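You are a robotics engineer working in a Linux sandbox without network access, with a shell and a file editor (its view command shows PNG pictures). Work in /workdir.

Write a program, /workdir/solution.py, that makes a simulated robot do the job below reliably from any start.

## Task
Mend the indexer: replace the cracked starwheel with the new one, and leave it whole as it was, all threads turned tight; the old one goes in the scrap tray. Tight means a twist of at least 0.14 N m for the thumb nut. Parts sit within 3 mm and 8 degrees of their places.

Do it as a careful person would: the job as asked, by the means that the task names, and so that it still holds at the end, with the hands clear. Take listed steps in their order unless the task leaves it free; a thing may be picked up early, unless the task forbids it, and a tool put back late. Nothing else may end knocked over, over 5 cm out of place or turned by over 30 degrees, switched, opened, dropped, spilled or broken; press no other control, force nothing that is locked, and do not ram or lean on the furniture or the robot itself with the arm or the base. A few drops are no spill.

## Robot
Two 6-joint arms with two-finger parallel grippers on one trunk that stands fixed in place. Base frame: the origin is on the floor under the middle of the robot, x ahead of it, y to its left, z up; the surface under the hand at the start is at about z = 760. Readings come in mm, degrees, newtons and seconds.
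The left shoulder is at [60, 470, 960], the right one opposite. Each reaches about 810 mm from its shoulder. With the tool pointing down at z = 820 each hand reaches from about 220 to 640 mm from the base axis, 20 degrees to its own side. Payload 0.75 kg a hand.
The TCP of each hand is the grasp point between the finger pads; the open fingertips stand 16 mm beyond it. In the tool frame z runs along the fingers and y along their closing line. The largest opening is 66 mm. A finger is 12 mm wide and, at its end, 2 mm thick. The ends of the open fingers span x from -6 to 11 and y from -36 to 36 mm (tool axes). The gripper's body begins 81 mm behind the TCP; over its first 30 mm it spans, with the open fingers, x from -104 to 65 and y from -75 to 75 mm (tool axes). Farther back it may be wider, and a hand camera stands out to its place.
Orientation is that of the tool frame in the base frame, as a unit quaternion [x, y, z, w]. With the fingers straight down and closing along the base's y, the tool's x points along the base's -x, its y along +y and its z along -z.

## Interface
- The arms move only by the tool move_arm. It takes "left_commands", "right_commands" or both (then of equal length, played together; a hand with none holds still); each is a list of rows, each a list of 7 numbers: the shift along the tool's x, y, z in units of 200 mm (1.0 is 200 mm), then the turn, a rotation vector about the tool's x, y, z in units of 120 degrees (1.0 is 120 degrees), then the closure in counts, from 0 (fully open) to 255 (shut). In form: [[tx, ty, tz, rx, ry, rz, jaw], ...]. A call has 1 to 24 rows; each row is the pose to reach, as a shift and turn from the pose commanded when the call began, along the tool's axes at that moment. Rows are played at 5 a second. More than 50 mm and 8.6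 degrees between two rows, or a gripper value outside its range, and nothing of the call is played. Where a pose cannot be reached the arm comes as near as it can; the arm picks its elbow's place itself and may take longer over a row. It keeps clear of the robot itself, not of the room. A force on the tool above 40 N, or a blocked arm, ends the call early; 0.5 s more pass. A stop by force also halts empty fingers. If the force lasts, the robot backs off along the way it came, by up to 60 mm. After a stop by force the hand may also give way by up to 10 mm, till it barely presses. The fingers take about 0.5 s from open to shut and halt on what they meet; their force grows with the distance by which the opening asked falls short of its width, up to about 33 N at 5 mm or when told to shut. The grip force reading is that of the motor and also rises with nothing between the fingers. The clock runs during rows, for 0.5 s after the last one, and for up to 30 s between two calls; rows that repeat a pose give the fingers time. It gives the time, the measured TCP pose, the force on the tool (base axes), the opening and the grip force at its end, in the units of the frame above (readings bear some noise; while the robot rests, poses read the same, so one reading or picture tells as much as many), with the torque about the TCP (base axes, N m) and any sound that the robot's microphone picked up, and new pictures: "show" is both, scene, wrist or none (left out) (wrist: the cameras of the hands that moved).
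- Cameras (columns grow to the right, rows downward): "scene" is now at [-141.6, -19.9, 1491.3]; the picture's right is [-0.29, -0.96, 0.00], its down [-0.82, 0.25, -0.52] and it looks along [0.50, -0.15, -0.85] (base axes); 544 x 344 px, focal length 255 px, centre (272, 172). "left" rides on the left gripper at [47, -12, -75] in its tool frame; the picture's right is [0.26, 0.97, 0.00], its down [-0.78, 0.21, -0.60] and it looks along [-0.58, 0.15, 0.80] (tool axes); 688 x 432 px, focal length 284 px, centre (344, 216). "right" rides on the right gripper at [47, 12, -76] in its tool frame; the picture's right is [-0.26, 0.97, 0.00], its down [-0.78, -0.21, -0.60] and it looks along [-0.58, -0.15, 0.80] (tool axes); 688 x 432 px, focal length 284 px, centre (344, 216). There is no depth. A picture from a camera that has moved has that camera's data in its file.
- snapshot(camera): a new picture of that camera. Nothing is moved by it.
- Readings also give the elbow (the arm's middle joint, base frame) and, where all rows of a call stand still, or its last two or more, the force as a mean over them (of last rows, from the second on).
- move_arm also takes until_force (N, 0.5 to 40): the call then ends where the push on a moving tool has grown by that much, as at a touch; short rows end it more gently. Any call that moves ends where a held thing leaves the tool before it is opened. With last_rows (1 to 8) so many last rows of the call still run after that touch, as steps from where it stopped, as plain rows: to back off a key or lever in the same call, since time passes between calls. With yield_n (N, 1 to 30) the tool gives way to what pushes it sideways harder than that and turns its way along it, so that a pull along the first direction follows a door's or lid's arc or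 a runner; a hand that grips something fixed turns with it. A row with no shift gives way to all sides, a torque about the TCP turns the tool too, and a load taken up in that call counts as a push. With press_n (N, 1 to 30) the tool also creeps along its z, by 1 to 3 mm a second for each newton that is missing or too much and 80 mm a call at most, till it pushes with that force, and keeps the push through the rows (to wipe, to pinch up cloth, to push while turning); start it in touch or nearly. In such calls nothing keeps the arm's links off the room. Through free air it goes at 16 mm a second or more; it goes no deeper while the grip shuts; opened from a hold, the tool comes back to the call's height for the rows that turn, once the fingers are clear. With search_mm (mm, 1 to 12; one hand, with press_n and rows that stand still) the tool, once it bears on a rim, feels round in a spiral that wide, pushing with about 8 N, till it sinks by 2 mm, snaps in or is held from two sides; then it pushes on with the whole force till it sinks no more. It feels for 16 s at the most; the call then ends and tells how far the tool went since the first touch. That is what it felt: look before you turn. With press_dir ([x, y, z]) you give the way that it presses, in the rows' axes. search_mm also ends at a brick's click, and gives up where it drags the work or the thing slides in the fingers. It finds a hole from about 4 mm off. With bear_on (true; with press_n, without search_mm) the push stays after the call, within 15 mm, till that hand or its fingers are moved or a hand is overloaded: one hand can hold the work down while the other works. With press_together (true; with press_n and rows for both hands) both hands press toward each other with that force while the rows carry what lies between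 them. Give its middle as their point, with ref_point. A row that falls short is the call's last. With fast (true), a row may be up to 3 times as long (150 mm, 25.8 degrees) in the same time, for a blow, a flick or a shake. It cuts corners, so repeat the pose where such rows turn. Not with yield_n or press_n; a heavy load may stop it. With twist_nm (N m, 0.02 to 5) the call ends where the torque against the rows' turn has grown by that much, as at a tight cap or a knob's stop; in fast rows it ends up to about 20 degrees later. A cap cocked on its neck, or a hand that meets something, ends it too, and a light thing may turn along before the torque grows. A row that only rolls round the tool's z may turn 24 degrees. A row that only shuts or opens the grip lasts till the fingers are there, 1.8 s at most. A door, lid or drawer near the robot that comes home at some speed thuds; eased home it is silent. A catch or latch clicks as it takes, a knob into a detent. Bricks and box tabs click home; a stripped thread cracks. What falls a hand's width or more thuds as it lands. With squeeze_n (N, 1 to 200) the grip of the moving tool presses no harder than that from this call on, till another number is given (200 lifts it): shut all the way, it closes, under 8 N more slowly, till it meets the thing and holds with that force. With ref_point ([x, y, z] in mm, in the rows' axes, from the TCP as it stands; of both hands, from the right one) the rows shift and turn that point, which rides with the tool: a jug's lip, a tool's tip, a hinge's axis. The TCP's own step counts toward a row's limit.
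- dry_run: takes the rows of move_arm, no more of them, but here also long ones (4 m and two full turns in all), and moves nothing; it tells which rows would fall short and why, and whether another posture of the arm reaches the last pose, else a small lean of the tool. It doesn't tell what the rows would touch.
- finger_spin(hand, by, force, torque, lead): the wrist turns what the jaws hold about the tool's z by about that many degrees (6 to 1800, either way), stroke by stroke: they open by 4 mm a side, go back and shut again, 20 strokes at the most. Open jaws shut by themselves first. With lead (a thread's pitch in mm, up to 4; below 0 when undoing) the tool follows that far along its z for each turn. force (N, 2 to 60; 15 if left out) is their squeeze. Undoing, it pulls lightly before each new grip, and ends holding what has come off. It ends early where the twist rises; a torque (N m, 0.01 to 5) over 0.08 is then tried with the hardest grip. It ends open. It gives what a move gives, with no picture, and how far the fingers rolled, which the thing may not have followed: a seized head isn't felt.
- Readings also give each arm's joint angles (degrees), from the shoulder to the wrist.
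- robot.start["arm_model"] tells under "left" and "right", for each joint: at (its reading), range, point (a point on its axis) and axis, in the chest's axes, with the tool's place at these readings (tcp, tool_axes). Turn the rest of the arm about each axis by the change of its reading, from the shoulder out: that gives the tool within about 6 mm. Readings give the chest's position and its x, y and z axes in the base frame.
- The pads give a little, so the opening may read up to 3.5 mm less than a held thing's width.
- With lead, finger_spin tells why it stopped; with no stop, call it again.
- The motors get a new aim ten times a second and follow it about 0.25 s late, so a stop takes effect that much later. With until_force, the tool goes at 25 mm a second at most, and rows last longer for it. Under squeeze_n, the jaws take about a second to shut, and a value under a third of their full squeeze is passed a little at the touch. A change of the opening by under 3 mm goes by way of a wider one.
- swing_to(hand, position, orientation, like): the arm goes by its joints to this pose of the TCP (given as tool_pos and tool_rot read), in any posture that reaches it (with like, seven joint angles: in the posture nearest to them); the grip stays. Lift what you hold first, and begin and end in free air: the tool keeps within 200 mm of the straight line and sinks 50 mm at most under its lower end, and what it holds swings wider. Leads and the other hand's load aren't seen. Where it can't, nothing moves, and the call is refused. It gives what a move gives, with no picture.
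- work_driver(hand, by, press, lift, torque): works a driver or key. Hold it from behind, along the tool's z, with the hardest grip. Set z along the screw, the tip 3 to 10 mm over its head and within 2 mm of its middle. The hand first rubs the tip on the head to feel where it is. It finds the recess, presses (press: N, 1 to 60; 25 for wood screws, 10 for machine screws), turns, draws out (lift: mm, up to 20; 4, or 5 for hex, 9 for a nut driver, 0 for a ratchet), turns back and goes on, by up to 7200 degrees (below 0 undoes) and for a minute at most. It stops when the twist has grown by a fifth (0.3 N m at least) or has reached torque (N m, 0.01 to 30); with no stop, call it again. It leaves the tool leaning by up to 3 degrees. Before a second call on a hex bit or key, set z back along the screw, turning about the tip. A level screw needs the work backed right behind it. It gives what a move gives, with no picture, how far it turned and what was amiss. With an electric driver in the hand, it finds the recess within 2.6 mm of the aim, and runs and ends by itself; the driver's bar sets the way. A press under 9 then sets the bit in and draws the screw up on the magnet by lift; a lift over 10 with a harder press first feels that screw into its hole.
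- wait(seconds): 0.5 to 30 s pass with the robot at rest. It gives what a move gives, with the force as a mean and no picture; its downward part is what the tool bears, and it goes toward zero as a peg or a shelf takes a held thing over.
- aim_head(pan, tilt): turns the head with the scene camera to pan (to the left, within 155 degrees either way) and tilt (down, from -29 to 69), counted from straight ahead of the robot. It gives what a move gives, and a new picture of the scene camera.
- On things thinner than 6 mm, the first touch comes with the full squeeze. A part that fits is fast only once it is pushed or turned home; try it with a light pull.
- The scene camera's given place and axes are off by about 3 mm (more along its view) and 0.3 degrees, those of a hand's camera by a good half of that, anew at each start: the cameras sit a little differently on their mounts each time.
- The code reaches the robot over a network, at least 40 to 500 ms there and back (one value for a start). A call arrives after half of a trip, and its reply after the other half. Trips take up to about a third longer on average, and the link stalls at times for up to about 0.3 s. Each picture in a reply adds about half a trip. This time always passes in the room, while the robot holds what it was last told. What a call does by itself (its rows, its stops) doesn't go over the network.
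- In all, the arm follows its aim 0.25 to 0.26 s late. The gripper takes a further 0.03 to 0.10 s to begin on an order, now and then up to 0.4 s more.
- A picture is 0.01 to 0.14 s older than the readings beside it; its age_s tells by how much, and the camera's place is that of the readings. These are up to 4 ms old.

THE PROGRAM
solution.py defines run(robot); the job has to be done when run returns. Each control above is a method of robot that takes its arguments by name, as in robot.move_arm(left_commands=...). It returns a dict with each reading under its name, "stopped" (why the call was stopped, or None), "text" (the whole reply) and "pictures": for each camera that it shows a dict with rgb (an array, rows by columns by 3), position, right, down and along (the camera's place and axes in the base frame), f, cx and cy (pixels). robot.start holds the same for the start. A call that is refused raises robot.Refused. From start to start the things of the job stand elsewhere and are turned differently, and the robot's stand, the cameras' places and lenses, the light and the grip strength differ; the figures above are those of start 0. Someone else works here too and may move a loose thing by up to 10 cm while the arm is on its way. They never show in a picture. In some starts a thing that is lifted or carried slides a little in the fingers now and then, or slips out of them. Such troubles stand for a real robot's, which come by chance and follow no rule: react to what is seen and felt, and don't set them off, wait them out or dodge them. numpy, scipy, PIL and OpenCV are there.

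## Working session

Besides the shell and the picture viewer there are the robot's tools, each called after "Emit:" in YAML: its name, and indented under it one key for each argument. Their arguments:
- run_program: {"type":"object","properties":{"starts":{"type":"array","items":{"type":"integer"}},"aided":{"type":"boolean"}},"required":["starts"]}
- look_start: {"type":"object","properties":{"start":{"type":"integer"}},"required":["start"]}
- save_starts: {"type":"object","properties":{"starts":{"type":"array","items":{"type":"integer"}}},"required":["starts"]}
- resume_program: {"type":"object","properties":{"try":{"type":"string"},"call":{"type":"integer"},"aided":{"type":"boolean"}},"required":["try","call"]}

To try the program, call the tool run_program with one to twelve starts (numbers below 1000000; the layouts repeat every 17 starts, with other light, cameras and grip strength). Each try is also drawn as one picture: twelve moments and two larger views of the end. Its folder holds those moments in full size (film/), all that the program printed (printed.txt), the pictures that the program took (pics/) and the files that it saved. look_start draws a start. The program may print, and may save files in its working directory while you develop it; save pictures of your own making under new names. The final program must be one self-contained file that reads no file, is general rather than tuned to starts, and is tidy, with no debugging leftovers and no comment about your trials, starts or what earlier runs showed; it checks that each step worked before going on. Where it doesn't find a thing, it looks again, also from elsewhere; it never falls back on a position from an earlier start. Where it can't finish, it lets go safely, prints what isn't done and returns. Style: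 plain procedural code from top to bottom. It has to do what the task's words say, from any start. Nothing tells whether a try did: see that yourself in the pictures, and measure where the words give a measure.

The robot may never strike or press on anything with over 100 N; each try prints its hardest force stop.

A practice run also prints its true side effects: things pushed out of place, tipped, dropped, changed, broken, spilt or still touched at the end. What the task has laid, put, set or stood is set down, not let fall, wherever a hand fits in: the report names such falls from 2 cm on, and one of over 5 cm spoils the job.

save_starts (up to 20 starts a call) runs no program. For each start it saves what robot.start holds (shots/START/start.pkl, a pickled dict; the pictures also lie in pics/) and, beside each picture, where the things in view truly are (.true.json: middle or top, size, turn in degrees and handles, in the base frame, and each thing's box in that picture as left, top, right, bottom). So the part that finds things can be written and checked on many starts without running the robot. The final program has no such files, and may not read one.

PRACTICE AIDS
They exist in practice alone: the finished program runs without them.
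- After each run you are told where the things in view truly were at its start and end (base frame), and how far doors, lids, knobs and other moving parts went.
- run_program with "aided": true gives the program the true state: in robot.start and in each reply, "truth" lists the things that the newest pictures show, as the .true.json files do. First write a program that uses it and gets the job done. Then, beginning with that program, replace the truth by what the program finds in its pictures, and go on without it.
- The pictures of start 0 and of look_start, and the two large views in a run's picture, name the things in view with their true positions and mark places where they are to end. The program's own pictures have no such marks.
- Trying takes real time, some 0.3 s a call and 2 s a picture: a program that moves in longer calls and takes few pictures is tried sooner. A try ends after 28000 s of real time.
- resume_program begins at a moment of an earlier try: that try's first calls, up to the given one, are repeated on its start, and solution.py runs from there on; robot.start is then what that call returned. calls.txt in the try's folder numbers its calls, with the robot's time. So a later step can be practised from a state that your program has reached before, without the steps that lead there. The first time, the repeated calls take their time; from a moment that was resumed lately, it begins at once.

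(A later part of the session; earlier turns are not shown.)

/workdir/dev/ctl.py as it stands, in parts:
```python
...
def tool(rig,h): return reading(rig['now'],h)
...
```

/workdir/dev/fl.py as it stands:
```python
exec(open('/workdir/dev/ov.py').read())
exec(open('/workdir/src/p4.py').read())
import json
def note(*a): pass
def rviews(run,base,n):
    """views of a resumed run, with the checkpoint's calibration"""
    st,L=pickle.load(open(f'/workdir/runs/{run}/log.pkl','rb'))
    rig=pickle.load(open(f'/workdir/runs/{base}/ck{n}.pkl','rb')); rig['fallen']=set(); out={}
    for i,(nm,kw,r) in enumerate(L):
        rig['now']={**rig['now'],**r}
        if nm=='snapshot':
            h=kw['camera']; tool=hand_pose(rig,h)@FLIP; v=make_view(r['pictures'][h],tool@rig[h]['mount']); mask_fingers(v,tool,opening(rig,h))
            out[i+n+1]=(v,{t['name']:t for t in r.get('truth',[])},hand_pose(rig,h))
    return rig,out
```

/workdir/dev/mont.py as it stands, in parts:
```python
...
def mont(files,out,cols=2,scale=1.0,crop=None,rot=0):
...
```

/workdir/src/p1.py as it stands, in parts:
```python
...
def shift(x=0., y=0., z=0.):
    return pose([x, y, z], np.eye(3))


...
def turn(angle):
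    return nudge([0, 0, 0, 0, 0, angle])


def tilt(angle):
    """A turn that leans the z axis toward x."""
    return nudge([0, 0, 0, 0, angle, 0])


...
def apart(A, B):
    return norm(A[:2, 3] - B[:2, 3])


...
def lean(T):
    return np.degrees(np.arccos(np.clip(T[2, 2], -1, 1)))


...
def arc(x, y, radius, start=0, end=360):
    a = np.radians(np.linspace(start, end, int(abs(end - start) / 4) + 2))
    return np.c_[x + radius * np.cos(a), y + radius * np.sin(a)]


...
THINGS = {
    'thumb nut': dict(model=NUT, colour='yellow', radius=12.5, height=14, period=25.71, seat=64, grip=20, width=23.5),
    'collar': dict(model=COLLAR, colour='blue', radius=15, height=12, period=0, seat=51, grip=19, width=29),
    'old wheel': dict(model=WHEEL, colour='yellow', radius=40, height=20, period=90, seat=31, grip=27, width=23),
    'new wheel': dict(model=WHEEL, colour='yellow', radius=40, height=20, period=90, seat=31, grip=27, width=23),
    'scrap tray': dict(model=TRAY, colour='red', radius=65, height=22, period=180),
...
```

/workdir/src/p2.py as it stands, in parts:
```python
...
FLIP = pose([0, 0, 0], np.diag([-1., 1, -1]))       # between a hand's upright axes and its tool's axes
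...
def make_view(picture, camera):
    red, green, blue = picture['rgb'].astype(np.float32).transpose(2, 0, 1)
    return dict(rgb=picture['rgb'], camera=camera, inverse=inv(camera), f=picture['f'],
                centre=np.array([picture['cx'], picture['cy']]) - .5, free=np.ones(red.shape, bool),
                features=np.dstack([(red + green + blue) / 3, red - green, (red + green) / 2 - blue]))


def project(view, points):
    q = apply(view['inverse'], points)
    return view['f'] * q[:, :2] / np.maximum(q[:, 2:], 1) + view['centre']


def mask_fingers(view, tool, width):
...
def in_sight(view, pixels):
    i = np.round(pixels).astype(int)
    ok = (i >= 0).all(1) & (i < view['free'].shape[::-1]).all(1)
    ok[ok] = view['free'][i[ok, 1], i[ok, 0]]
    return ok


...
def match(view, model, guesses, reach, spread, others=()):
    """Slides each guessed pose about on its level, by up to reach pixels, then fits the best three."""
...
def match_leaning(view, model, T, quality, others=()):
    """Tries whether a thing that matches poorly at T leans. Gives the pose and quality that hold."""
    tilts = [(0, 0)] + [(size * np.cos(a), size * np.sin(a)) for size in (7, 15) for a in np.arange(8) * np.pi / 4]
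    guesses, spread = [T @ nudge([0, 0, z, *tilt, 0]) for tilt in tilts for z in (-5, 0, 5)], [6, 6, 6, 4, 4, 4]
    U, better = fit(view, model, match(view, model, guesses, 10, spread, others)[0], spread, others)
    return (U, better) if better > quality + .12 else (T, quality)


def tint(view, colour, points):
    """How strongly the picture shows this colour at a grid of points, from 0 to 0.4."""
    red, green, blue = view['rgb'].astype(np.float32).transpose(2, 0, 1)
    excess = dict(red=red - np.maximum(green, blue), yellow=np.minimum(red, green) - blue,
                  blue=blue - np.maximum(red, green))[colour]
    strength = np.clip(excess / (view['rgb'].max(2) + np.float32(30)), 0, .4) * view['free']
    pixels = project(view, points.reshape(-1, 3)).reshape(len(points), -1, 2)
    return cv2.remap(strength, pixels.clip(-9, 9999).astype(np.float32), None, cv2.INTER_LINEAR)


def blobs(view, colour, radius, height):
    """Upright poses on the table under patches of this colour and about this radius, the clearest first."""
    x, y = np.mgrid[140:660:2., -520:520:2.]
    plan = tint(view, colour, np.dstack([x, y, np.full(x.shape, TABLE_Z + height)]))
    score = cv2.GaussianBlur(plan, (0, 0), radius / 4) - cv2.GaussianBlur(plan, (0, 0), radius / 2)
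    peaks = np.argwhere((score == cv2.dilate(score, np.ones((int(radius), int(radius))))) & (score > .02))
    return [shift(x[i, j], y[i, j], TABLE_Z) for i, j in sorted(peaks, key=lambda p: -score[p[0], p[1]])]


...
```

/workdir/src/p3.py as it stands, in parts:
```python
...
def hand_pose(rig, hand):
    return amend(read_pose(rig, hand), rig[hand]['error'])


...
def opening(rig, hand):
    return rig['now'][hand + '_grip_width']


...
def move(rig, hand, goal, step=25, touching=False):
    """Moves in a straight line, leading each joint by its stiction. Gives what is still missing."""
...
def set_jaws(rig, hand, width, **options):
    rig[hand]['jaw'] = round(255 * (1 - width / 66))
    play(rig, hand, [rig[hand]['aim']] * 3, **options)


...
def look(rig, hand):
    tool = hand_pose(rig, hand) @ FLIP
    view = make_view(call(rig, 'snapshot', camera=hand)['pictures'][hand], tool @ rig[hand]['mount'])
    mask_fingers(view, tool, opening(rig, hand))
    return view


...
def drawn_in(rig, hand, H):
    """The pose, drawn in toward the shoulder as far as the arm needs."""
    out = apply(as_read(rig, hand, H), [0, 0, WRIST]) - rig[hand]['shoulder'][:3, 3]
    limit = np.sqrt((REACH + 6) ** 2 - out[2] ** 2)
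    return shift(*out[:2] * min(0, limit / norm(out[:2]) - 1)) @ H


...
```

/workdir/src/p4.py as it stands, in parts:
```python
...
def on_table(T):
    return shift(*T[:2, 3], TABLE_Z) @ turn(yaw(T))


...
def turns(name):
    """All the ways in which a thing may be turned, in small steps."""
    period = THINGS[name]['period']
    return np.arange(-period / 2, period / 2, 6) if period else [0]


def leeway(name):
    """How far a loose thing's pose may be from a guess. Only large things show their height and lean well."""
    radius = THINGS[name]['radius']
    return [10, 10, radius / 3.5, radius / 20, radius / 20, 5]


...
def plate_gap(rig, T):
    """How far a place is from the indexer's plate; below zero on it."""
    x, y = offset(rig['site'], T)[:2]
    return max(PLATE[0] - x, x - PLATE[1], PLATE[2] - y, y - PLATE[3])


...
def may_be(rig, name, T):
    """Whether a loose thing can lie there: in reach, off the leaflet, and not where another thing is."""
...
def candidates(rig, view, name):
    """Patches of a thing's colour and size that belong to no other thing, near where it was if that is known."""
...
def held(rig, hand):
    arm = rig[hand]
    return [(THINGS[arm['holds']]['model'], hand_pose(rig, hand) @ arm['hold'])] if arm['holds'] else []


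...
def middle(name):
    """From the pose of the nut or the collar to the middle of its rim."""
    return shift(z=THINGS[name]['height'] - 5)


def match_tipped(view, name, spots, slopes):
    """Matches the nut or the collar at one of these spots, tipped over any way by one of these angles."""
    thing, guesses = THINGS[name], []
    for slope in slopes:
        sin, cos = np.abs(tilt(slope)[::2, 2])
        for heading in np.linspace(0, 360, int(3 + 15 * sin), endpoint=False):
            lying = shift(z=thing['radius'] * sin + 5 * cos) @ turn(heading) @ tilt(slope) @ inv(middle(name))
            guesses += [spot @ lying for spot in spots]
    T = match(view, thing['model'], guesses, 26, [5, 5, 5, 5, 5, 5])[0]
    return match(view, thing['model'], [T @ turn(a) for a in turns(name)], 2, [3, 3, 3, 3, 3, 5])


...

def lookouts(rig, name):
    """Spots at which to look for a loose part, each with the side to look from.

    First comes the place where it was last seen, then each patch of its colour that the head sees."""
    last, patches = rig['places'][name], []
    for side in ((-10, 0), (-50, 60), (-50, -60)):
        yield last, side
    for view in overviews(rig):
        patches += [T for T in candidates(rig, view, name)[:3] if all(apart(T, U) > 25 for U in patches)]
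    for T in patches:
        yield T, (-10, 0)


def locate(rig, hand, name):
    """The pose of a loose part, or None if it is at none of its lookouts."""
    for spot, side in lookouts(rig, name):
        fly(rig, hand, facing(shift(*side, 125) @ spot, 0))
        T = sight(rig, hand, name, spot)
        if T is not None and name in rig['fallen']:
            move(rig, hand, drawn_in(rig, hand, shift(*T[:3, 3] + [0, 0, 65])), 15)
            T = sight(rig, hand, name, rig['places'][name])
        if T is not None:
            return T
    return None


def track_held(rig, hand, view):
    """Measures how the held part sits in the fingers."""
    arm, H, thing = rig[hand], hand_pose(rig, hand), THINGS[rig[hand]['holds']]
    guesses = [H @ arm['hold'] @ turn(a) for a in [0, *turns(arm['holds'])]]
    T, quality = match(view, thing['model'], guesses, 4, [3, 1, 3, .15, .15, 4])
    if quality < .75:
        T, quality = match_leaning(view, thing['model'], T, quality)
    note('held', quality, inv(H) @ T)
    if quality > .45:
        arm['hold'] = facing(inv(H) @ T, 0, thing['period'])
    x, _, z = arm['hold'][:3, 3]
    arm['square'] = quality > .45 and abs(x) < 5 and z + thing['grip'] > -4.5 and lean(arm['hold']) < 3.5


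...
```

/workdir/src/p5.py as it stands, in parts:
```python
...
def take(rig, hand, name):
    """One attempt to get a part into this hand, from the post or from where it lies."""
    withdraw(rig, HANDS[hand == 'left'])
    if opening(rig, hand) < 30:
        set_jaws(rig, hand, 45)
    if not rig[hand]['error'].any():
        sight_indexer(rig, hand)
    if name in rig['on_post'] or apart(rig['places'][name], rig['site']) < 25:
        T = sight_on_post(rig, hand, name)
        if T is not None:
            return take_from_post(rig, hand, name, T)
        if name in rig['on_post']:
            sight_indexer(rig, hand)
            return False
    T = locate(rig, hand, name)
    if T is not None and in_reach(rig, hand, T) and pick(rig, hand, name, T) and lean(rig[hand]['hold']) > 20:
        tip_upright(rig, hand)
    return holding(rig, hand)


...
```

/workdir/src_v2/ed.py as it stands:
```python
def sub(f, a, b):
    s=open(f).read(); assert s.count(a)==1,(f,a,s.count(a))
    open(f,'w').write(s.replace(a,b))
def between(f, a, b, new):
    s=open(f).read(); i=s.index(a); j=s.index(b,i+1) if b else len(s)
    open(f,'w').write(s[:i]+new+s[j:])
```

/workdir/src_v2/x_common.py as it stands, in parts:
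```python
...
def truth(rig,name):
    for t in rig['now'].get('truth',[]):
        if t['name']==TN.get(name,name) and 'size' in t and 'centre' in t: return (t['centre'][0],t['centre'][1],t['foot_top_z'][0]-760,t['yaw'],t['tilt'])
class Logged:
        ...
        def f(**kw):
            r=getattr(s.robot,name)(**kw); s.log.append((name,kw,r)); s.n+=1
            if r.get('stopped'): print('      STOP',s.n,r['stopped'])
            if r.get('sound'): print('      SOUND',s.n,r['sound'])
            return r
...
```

```bash
cd /workdir; cut -c1-170 runs/028_start209/notes.txt | head -64; python3 - <<'E'
exec(open('/workdir/dev/ov.py').read())
st,L=pickle.load(open('runs/028_start209/log.pkl','rb'))
P={i+264:r['pictures']['left']['rgb'] for i,(n,kw,r) in enumerate(L) if n=='snapshot'}
ks=[k for k in P if k>280][:12]; print(ks)
mont([P[k] for k in ks],'dev/m.png',cols=4,scale=1,crop=(130,0,560,310))
E
```

```text
266 sight thumb nut 0.91 0.09 [299.4 106.4 758.5  -0.    0.1  -1. ] (298.0, 108.0, 0.0, -90.0, 0)
269 closer thumb nut 0.97 [300.2 106.6 760.7  -0.    0.1  -0.8]
271 closer thumb nut 0.95 [300.9 106.8 760.7  -0.    0.1  -0.9]
275 grasp thumb nut 23.80 [  0.5   0.  -20.4   0.2   0.    0. ]
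282    fallen 0.64 0 0.84 69 0.48 176
282 sight thumb nut 0.00 68.77 [343.2  73.7 774.9   5.3  68.6   6.4] (324.0, 75.0, -5.0, -107.0, 90)
282    fallen 0.59 0 0.69 113 0.45 178
282 sight thumb nut 0.00 112.56 [350.4  85.1 778.  145.2 -25.6 -98.3] (324.0, 75.0, -5.0, -107.0, 90)
284    fallen 0.44 0 0.91 89 0.44 179
284 sight thumb nut 0.91 89.07 [ 331.1   71.7  772.1 -119.7   27.1  124.4] (324.0, 75.0, -5.0, -107.0, 90)
286    fallen 0.41 0 0.63 111 0.38 178
286 sight thumb nut 0.00 111.47 [349.4  66.2 774.5 146.4  -4.  -99.7] (324.0, 75.0, -5.0, -107.0, 90)
286    fallen 0.41 0 0.94 89 0.38 178
286 sight thumb nut 0.94 88.82 [ 333.2   72.7  772.9 -119.    27.8  124.5] (324.0, 75.0, -5.0, -107.0, 90)
289 closer thumb nut 0.86 [ 333.4   72.4  773.4 -117.9   22.4  121.9]
291 closer thumb nut 0.89 [ 334.2   72.8  773.  -118.6   26.1  123.7]
293 grasp thumb nut 23.80 [   5.6    0.   -10.1  121.9   -8.5 -124.6]
295 tip -88.73
302 put thumb nut 8 [275.3  77.  760.    0.    0.  -89.9] (274.0, 65.0, 0.0, -145.0, 0)
304    fallen 0.94 0 0.75 29 0.65 180
304 sight thumb nut 0.94 0.07 [274.7  63.8 758.7  -0.    0.1 -78.5] (274.0, 65.0, 0.0, -145.0, 0)
306    fallen 0.96 0 0.62 29 0.65 179
306 sight thumb nut 0.96 0.04 [276.   64.3 760.4   0.   -0.  -81.7] (274.0, 65.0, 0.0, -145.0, 0)
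309 closer thumb nut 0.90 [276.2  64.2 758.1  -0.    0.1  -4.5]
312 closer thumb nut 0.97 [277.1  64.3 760.6  -0.    0.1  -4.3]
315 grasp thumb nut 23.40 [  0.4   0.  -18.8  -0.1  -0.1  -0. ]
322    fallen 0.41 0 0.77 108 0.47 177
322 sight thumb nut 0.00 107.59 [ 347.8   88.7  778.7 -144.6    0.8  105.8] (369.0, 96.0, 17.0, -60.0, 125)
322    fallen 0.58 0 0.67 122 0.52 179
322 sight thumb nut 0.00 121.64 [382.8  78.  818.4 128.6  60.7 -74.4] (369.0, 96.0, 17.0, -60.0, 125)
324    fallen 0.00 0 0.55 111 0.00 180
324 sight thumb nut 0.00 110.86 [346.1  72.8 777.5 136.6  16.7 -92.5] (369.0, 96.0, 17.0, -60.0, 125)
326    fallen 0.76 0 0.67 57 0.51 179
326 sight thumb nut 0.00 0.01 [353.4  98.  760.3  -0.    0.    6.7] (369.0, 96.0, 17.0, -60.0, 125)
334       move l [252.  302.7 956.5] [ 2.2 -2.3  8.  -1.2 -1.5 -0.2] [-3.6, 2.8, -1.5] 37.40
338    fallen 0.58 0 0.60 77 0.56 177
338 sight thumb nut 0.00 177.32 [ 373.8   93.5  775.1 -150.2   95.4   -2.6] (369.0, 96.0, 17.0, -60.0, 125)
338    fallen 0.60 0 0.59 110 0.59 178
338 sight thumb nut 0.00 177.76 [374.   93.5 774.9 147.1 102.1   3.2] (369.0, 96.0, 17.0, -60.0, 125)
340    fallen 0.45 0 0.58 111 0.44 179
340 sight thumb nut 0.00 179.37 [351.5  86.3 772.7 -21.3 178.2  -0.6] (369.0, 96.0, 17.0, -60.0, 125)
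340    fallen 0.52 0 0.69 118 0.54 178
340 sight thumb nut 0.00 178.14 [ 379.    93.3  790.5    0.3 -178.2   -1. ] (369.0, 96.0, 17.0, -60.0, 125)
342    fallen 0.00 0 0.87 117 0.23 180
342 sight thumb nut 0.00 116.98 [ 345.3   71.3  776.2 -146.5  -13.4   89.4] (369.0, 96.0, 17.0, -60.0, 125)
344    fallen 0.58 0 0.89 122 0.58 179
344 sight thumb nut 0.00 122.04 [363.9  73.1 775.8 155.5  -8.7 -86.2] (369.0, 96.0, 17.0, -60.0, 125)
352       move l [250.9 303.9 958.4] [ 2.6 -2.7  7.5 -0.9 -1.2 -0.1] [-2.8, 3.8, -0.8] 37.40
356    fallen 0.57 0 0.60 77 0.58 176
356 sight thumb nut 0.00 176.12 [ 374.3   93.8  773.5 -151.3   92.8   -4.6] (369.0, 96.0, 17.0, -60.0, 125)
356    fallen 0.57 0 0.58 111 0.56 177
356 sight thumb nut 0.00 176.60 [374.2  93.7 774.8 151.4  93.7   4.4] (369.0, 96.0, 17.0, -60.0, 125)
358    fallen 0.40 0 0.58 111 0.50 180
358 sight thumb nut 0.00 179.85 [ 351.4   86.5  773.6   21.4 -178.6    0.2] (369.0, 96.0, 17.0, -60.0, 125)
358    fallen 0.50 0 0.66 118 0.54 178
358 sight thumb nut 0.00 177.76 [ 379.    93.   789.9   -6.3 -177.7    0.6] (369.0, 96.0, 17.0, -60.0, 125)
360    fallen 0.00 0 0.81 117 0.00 180
360 sight thumb nut 0.00 116.92 [346.   70.3 775.4 147.9 -16.2 -90.9] (369.0, 96.0, 17.0, -60.0, 125)
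362    fallen 0.52 0 0.65 129 0.48 180
362 sight thumb nut 0.00 128.85 [356.4  73.2 778.  153.3  -3.4 -71.6] (369.0, 96.0, 17.0, -60.0, 125)
374    fallen 0.57 0 0.53 77 0.56 176
374 sight thumb nut 0.00 176.24 [ 374.5   93.7  773.5 -149.6   95.1   -4. ] (369.0, 96.0, 17.0, -60.0, 125)
374    fallen 0.58 0 0.55 107 0.55 177
374 sight thumb nut 0.00 176.78 [374.4  93.7 774.5 149.6  96.5   4. ] (369.0, 96.0, 17.0, -60.0, 125)
[282, 284, 286, 289, 291, 304, 306, 309, 312, 322, 324, 326]
```

View /workdir/dev/m.png

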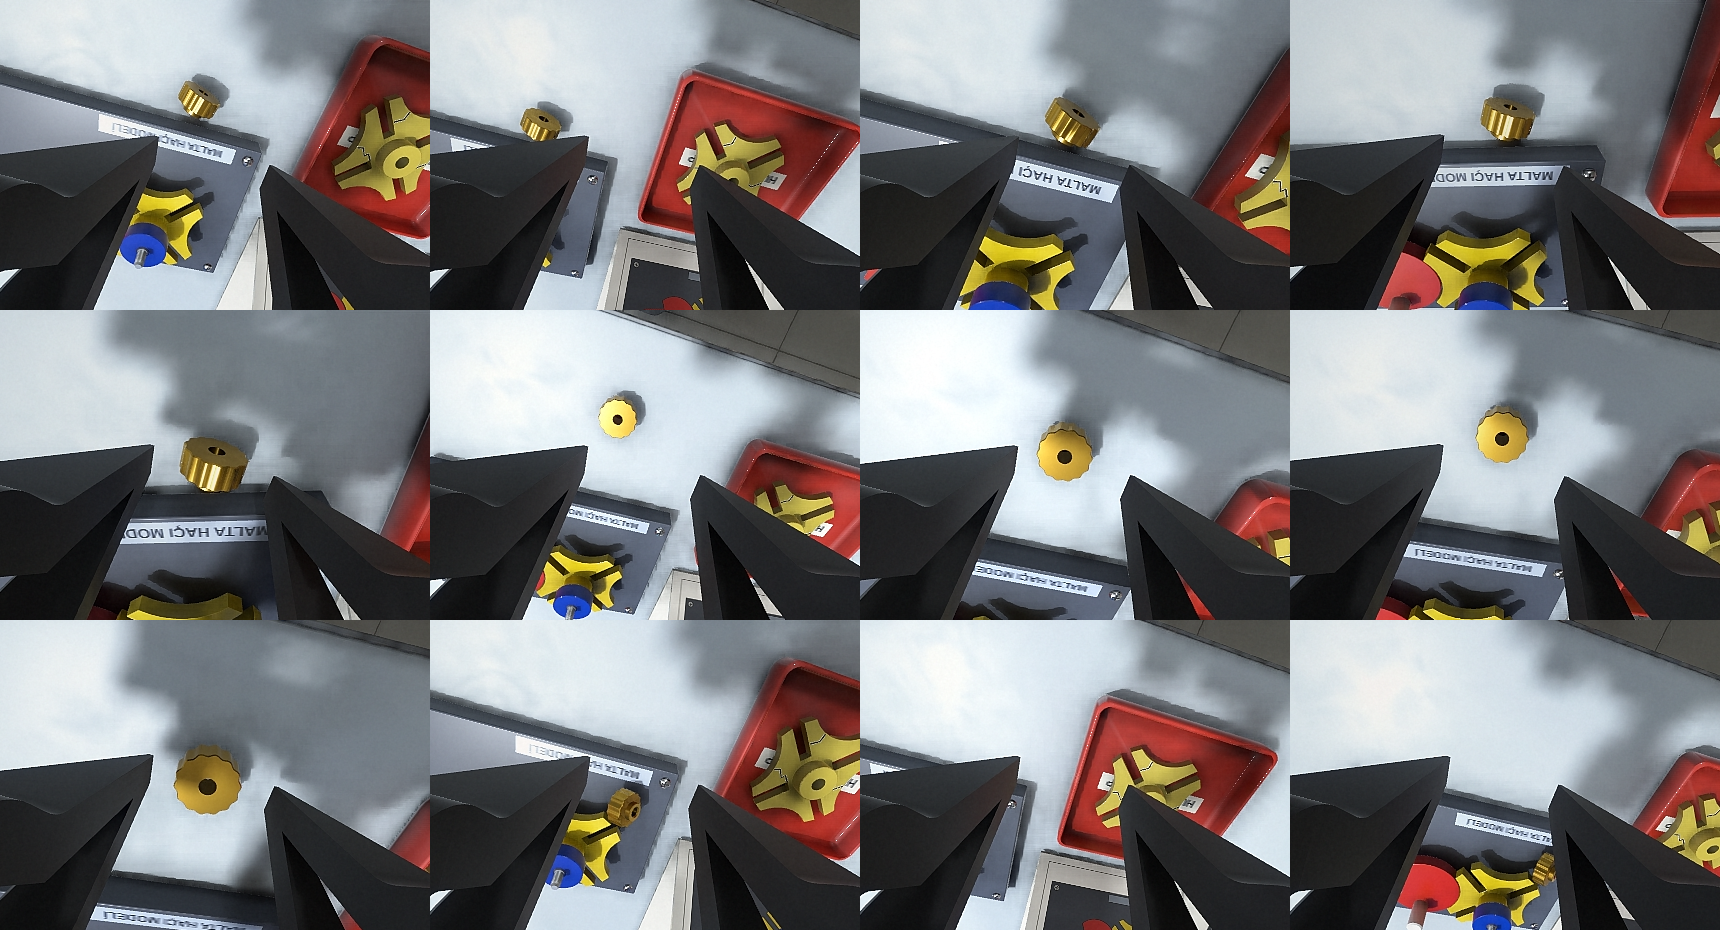

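```bash
cd /workdir; cat > dev/hue.py <<'E'
exec(open('/workdir/dev/fl.py').read())
import glob
for d in sorted(glob.glob('runs/02[12]_*')):
    st,L=pickle.load(open(d+'/log.pkl','rb')); out={}
    rig=pickle.load(open(sorted(glob.glob(d+'/ck*.pkl'))[-1],'rb'))
    for nm,kw,r in L:
        rig['now']={**rig['now'],**r}
        if nm=='snapshot' and opening(rig,kw['camera'])>35:
            h=kw['camera']; tool=hand_pose(rig,h)@FLIP; v=make_view(r['pictures'][h],tool@rig[h]['mount']); mask_fingers(v,tool,opening(rig,h))
            for t in r['truth']:
                if 'centre' in t and t['name'] in('thumb nut','new starwheel','cracked starwheel') and (t['centre'][2]<780):
                    nut=t['name']=='thumb nut'
                    px=project(v,np.insert(arc(*t['centre'][:2],7.5 if nut else 19),2,t['centre'][2]+(7 if nut else -2),axis=1)); ok=in_sight(v,px)
                    if ok.mean()>.9:
                        i=np.round(px[ok]).astype(int); c=np.median(v['rgb'][i[:,1],i[:,0]].astype(float),0)
                        if c[1]-c[2]>15: out.setdefault((h[0],'nut' if nut else 'wh'),[]).append((c[0]-c[1])/(c[0]-c[2]))
    print(d[-8:],{k:'%.2f %.2f %.2f'%(min(x),np.median(x),max(x)) for k,x in sorted(out.items())})
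E
python3 dev/hue.py
```

```text
_start17 {('l', 'nut'): '0.19 0.31 0.44', ('l', 'wh'): '0.19 0.21 0.22', ('r', 'wh'): '0.12 0.15 0.17'}
_start19 {('l', 'nut'): '0.32 0.35 0.36', ('l', 'wh'): '0.19 0.21 0.22', ('r', 'wh'): '0.11 0.18 0.20'}
_start22 {('l', 'nut'): '0.05 0.28 0.30', ('l', 'wh'): '0.10 0.11 0.13', ('r', 'wh'): '0.12 0.18 0.18'}
_start23 {('l', 'nut'): '0.20 0.31 0.34', ('l', 'wh'): '0.16 0.18 0.20', ('r', 'wh'): '0.15 0.16 0.16'}
_start26 {('l', 'nut'): '0.13 0.23 0.40', ('l', 'wh'): '0.14 0.14 0.14', ('r', 'wh'): '-0.02 0.04 0.05'}
_start28 {('l', 'nut'): '0.10 0.29 0.35', ('l', 'wh'): '0.10 0.15 0.16', ('r', 'wh'): '0.11 0.13 0.14'}
start100 {('l', 'nut'): '0.07 0.34 0.40', ('l', 'wh'): '0.19 0.20 0.25', ('r', 'wh'): '0.15 0.17 0.18'}
start101 {('l', 'nut'): '0.28 0.29 0.30', ('l', 'wh'): '0.13 0.13 0.14', ('r', 'wh'): '0.12 0.13 0.17'}
start102 {('l', 'nut'): '-0.04 0.28 0.43', ('l', 'wh'): '0.14 0.15 0.16', ('r', 'wh'): '0.12 0.14 0.18'}
start103 {('l', 'nut'): '-0.14 -0.14 -0.14', ('l', 'wh'): '0.15 0.16 0.17', ('r', 'nut'): '0.06 0.27 0.42', ('r', 'wh'): '0.08 0.18 0.20'}
start104 {('l', 'nut'): '0.02 0.30 0.32', ('l', 'wh'): '0.17 0.18 0.20', ('r', 'wh'): '-0.01 0.02 0.03'}
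start105 {('l', 'wh'): '0.10 0.10 0.10', ('r', 'nut'): '-0.04 0.02 0.37', ('r', 'wh'): '0.15 0.16 0.20'}
start106 {('l', 'nut'): '0.25 0.27 0.30', ('l', 'wh'): '0.21 0.23 0.27', ('r', 'nut'): '-0.21 0.19 0.28', ('r', 'wh'): '0.06 0.08 0.11'}
start107 {('l', 'nut'): '0.17 0.28 0.30', ('l', 'wh'): '0.04 0.09 0.13', ('r', 'wh'): '0.15 0.21 0.23'}
start108 {('l', 'nut'): '0.14 0.29 0.32', ('l', 'wh'): '0.14 0.15 0.19', ('r', 'wh'): '0.09 0.14 0.15'}
start109 {('l', 'wh'): '0.10 0.13 0.13', ('r', 'nut'): '0.00 0.00 0.27', ('r', 'wh'): '0.01 0.08 0.14'}
start110 {('l', 'nut'): '0.24 0.24 0.24', ('l', 'wh'): '0.21 0.22 0.27', ('r', 'nut'): '-0.03 0.25 0.32', ('r', 'wh'): '0.15 0.18 0.22'}
start111 {('l', 'nut'): '0.16 0.30 0.32', ('l', 'wh'): '0.15 0.15 0.16', ('r', 'wh'): '0.20 0.20 0.20'}
```

```bash
cd /workdir/src; python3 - <<'E'
from ed import sub, between
old=open('../src_v2/p2.py').read()
between('p2.py','def tint(','    score = cv2.GaussianBlur(plan',old[old.index('def blobs('):old.index('    score = cv2.GaussianBlur(plan')])
between('p4.py','def match_tipped(','def lookouts(','''def levels(rig, T):
    """The heights of the surfaces on which something may lie at this place: table, plate and wheel."""
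    return (0, 18.6, 38.8) if plate_gap(rig, T) < 8 else (0,)


def match_tipped(view, name, spots, slopes):
    """Matches the nut or the collar at one of these spots, tipped over any way by one of these angles."""
    thing, guesses = THINGS[name], []
    for slope in slopes:
        sin, cos = np.abs(tilt(slope)[::2, 2])
        for heading in np.linspace(0, 360, int(3 + 15 * sin), endpoint=False):
            lying = shift(z=thing['radius'] * sin + 5 * cos) @ turn(heading) @ tilt(slope) @ inv(middle(name))
            guesses += [spot @ lying for spot in spots]
    T = match(view, thing['model'], guesses, 12, [5, 5, 5, 5, 5, 5])[0]
    return match(view, thing['model'], [T @ turn(a) for a in turns(name)], 2, [3, 3, 3, 3, 3, 5])


def sight_fallen(rig, hand, name, expected):
    """The pose of a nut or collar that has fallen and may lie any way up, in one picture, or None."""
    thing, view, found = THINGS[name], look(rig, hand), []
    patches = [T for T in blobs(view, thing['colour'], thing['radius'], 7) if may_be(rig, name, T)]
    for patch in sorted(patches, key=lambda T: apart(T, expected))[:8]:
        ray = view['camera'][:3, 3] - patch[:3, 3]
        spots = [shift(*ray * z / ray[2]) @ patch for z in levels(rig, patch)]
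        for slopes, bonus in (([0], 0), ([180], .1 if name == 'thumb nut' else -1), (range(30, 151, 20), -.05)):
            T, quality = match_tipped(view, name, spots, slopes)
            note('   fallen', patch[:2, 3], quality, lean(T), T[:3, 3])
            if quality > .72 and may_be(rig, name, T) and in_sight(view, project(view, [T[:3, 3]]))[0]:
                found.append((quality + bonus, T))
        if any(score > .88 for score, _ in found):
            break
    return max(found, key=lambda f: f[0], default=(0, None))[1]


def sight(rig, hand, name, expected):
    """The pose of a loose thing in one picture of the hand's camera, or None."""
    thing, view = THINGS[name], look(rig, hand)
    for spot in [expected] + candidates(rig, view, name)[:3]:
        guesses = [spot @ shift(z=z) @ turn(a) for z in levels(rig, spot) for a in turns(name)]
        T, quality = match(view, thing['model'], guesses, 20 + int(thing['radius'] / 2), leeway(name), held(rig, hand))
        if .3 < quality < .7 and 'wheel' in name:
            T, quality = match_leaning(view, thing['model'], T, quality, held(rig, hand))
        note('sight', name, quality, T, truth(rig, name))
        if quality > .66 and may_be(rig, name, T):
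            rig['places'][name] = on_table(T)
            return T
    return None


''')
between('p4.py','        T = sight(rig, hand, name, spot)\n','def track_held(','''        T = (sight_fallen if name in rig['fallen'] else sight)(rig, hand, name, spot)
        if T is not None and name in rig['fallen']:
            move(rig, hand, drawn_in(rig, hand, shift(*T[:3, 3] + [0, 0, 65])), 15)
            T = sight_fallen(rig, hand, name, T)
        if T is not None:
            rig['places'][name] = on_table(T)
            note('located', name, lean(T), T[:3, 3], truth(rig, name))
            return T
    return None


''')
sub('p4.py','((-10, 0), (-50, 60), (-50, -60))','((-10, 0), (-50, 60), (-50, -60), (40, -40))')
sub('p5.py','set_jaws(rig, hand, 45)','set_jaws(rig, hand, 60)')
E
cd ..; cat > dev/t5.py <<'E'
exec(open('/workdir/dev/fl.py').read())
import time
for run,ks in (('028_start209',(282,284,286,304,306,322,326,338,340,342,344)),('026_start209',(281,283,286,288,290,306,325,327))):
    rig,V=rviews(run,'025_start209',263); name='thumb nut'
    for k in ks:
        v,t,H=V[k]; t=t[name]; look=lambda *a:v; t0=time.time(); log=[]
        note=lambda *a:log.append(a)
        T=sight_fallen(rig,'left',name,H)
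        top=sorted(log,key=lambda a:-a[2])[:3]
        print(k,t['centre'],t['tilt'],'->',None if T is None else ((T@shift(z=7))[:3,3],round(lean(T))),len(log)//3,'%.1fs'%(time.time()-t0),[('%.2f'%a[2],round(a[3]),a[4][:2].round().tolist()) for a in top])
E
python3 dev/t5.py
```

```text
282 [324.0, 75.0, 773.0] 90 -> (array([325.6,  74.3, 773.6]), 89) 7 3.5s [('0.90', 89, [332.0, 72.0]), ('0.77', 55, [332.0, 182.0]), ('0.67', 57, [442.0, 91.0])]
284 [324.0, 75.0, 773.0] 90 -> (array([324.3,  73.8, 772.5]), 89) 4 1.6s [('0.93', 89, [331.0, 72.0]), ('0.87', 116, [340.0, 195.0]), ('0.74', 72, [324.0, 255.0])]
286 [324.0, 75.0, 773.0] 90 -> (array([326.5,  74.7, 773. ]), 89) 1 0.5s [('0.94', 89, [333.0, 73.0]), ('0.38', 178, [325.0, 75.0]), ('0.35', 1, [324.0, 76.0])]
304 [274.0, 65.0, 767.0] 0 -> (array([275. ,  63.4, 764.2]), 3) 1 0.5s [('0.93', 3, [275.0, 63.0]), ('0.79', 31, [282.0, 63.0]), ('0.66', 178, [275.0, 64.0])]
306 [274.0, 65.0, 767.0] 0 -> (array([276.3,  64.4, 766.6]), 3) 1 0.5s [('0.97', 3, [276.0, 64.0]), ('0.65', 179, [276.0, 64.0]), ('0.55', 49, [285.0, 68.0])]
322 [369.0, 96.0, 793.0] 125 -> (array([371.3,  93.6, 792. ]), 126) 7 3.5s [('0.83', 126, [370.0, 99.0]), ('0.69', 56, [445.0, 89.0]), ('0.65', 0, [388.0, 93.0])]
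326 [369.0, 96.0, 793.0] 125 -> (array([310.6, 237.3, 772.7]), 41) 8 5.2s [('0.76', 41, [307.0, 234.0]), ('0.74', 43, [401.0, 82.0]), ('0.74', 43, [401.0, 81.0])]
338 [369.0, 96.0, 793.0] 125 -> (array([371.5,  94.7, 792.9]), 126) 8 4.5s [('0.79', 126, [370.0, 100.0]), ('0.73', 113, [345.0, 194.0]), ('0.61', 3, [375.0, 94.0])]
340 [369.0, 96.0, 793.0] 125 -> (array([371. ,  93.8, 792.6]), 126) 7 4.0s [('0.87', 126, [370.0, 99.0]), ('0.79', 56, [332.0, 182.0]), ('0.68', 58, [444.0, 90.0])]
342 [369.0, 96.0, 793.0] 125 -> None 4 1.9s [('0.70', 93, [317.0, 183.0]), ('0.68', 110, [337.0, 195.0]), ('0.63', 69, [294.0, 210.0])]
344 [369.0, 96.0, 793.0] 125 -> (array([310.5, 236.9, 772.8]), 42) 8 5.4s [('0.80', 42, [307.0, 234.0]), ('0.77', 44, [401.0, 82.0]), ('0.75', 73, [325.0, 187.0])]
281 [290.0, 99.0, 767.0] 180 -> None 6 4.1s [('0.68', 75, [431.0, 27.0]), ('0.53', 74, [442.0, 30.0]), ('0.52', 88, [404.0, 88.0])]
283 [290.0, 99.0, 767.0] 180 -> None 5 3.1s [('0.64', 130, [354.0, 202.0]), ('0.53', 51, [428.0, 42.0]), ('0.48', 57, [400.0, 84.0])]
286 [290.0, 99.0, 767.0] 180 -> (array([336.5, 186.8, 772.3]), 69) 8 3.7s [('0.80', 69, [332.0, 182.0]), ('0.78', 113, [445.0, 75.0]), ('0.65', 71, [389.0, 33.0])]
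288 [290.0, 99.0, 767.0] 180 -> (array([293.2,  99.3, 768.7]), 178) 5 2.9s [('0.88', 178, [293.0, 99.0]), ('0.83', 1, [293.0, 99.0]), ('0.79', 50, [405.0, 97.0])]
290 [290.0, 99.0, 767.0] 180 -> (array([293.4,  97.9, 767.2]), 179) 1 0.5s [('0.95', 179, [293.0, 98.0]), ('0.88', 3, [293.0, 98.0]), ('0.67', 29, [299.0, 98.0])]
306 [292.0, 132.0, 767.0] 0 -> (array([294.4, 130.7, 768.4]), 1) 1 0.5s [('0.94', 1, [294.0, 131.0]), ('0.82', 28, [296.0, 137.0]), ('0.65', 178, [295.0, 130.0])]
325 [287.0, 123.0, 767.0] 180 -> (array([288.9, 121.7, 768.4]), 180) 1 0.5s [('0.89', 1, [289.0, 122.0]), ('0.85', 180, [289.0, 122.0]), ('0.65', 27, [291.0, 127.0])]
327 [287.0, 123.0, 767.0] 180 -> (array([290.2, 122.8, 768.6]), 179) 1 0.4s [('0.84', 179, [290.0, 123.0]), ('0.79', 1, [290.0, 123.0]), ('0.56', 30, [291.0, 127.0])]
```

```bash
cd /workdir; ls; ls src dev; wc -l src/*.py; cat src/build.sh; cat dev/cfg.json
```

```text
dev
pics
runs
shots
solution.py
src
src_v1
src_v2
start0
dev:
an1.py
an2.py
an3.py
an4.py
an5.py
an6.py
ba0.py
build_exp.sh
calfing.py
calgeo.py
cfg.json
col.py
ctl.py
e1.py
e2.py
e3.py
ev.py
final_a.py
fing.py
fits0.pkl
fl.py
h1.py
h2.py
ho.py
hue.py
jt.py
jt2.py
kin.py
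last.png
last.py
m.png
mont.py
nutfit.py
nutfit2.py
nutfit3.py
ov.py
plot.py
seq.png
seq.py
sm.py
spots.py
t1.py
t2.py
t3.py
t4.py
t5.py
trk.py
v1.py
v2.py
zoom.py

src:
build.sh
ed.py
p1.py
p2.py
p3.py
p4.py
p5.py
x1.py
x2.py
x3.py
x4.py
x5.py
x6.py
x7.py
x8.py
x_common.py
x_dev.py
x_lib.py
    6 src/ed.py
  162 src/p1.py
  218 src/p2.py
  207 src/p3.py
  383 src/p4.py
  315 src/p5.py
   19 src/x1.py
   24 src/x2.py
   24 src/x3.py
   10 src/x4.py
   23 src/x5.py
    9 src/x6.py
   13 src/x7.py
   39 src/x8.py
   34 src/x_common.py
   51 src/x_dev.py
   30 src/x_lib.py
 1567 total
#!/bin/bash
# ./build.sh [extra.py]: development build;  ./build.sh final: the deliverable
cd /workdir/src
join() { for f in p1 p2 p3 p4; do python3 -c "import sys;print(open('$f.py').read().rstrip()+'\n\n')"; done; cat p5.py; }
if [ "$1" = final ]; then join | grep -vE '^\s*(note|checkpoint)\(' > ../solution.py
else { join; cat x_dev.py; [ -n "$1" ] && cat "$@"; } > ../solution.py; fi
python3 -c "exec(open('../solution.py').read())"; wc -l ../solution.py
{"seed":2}
```

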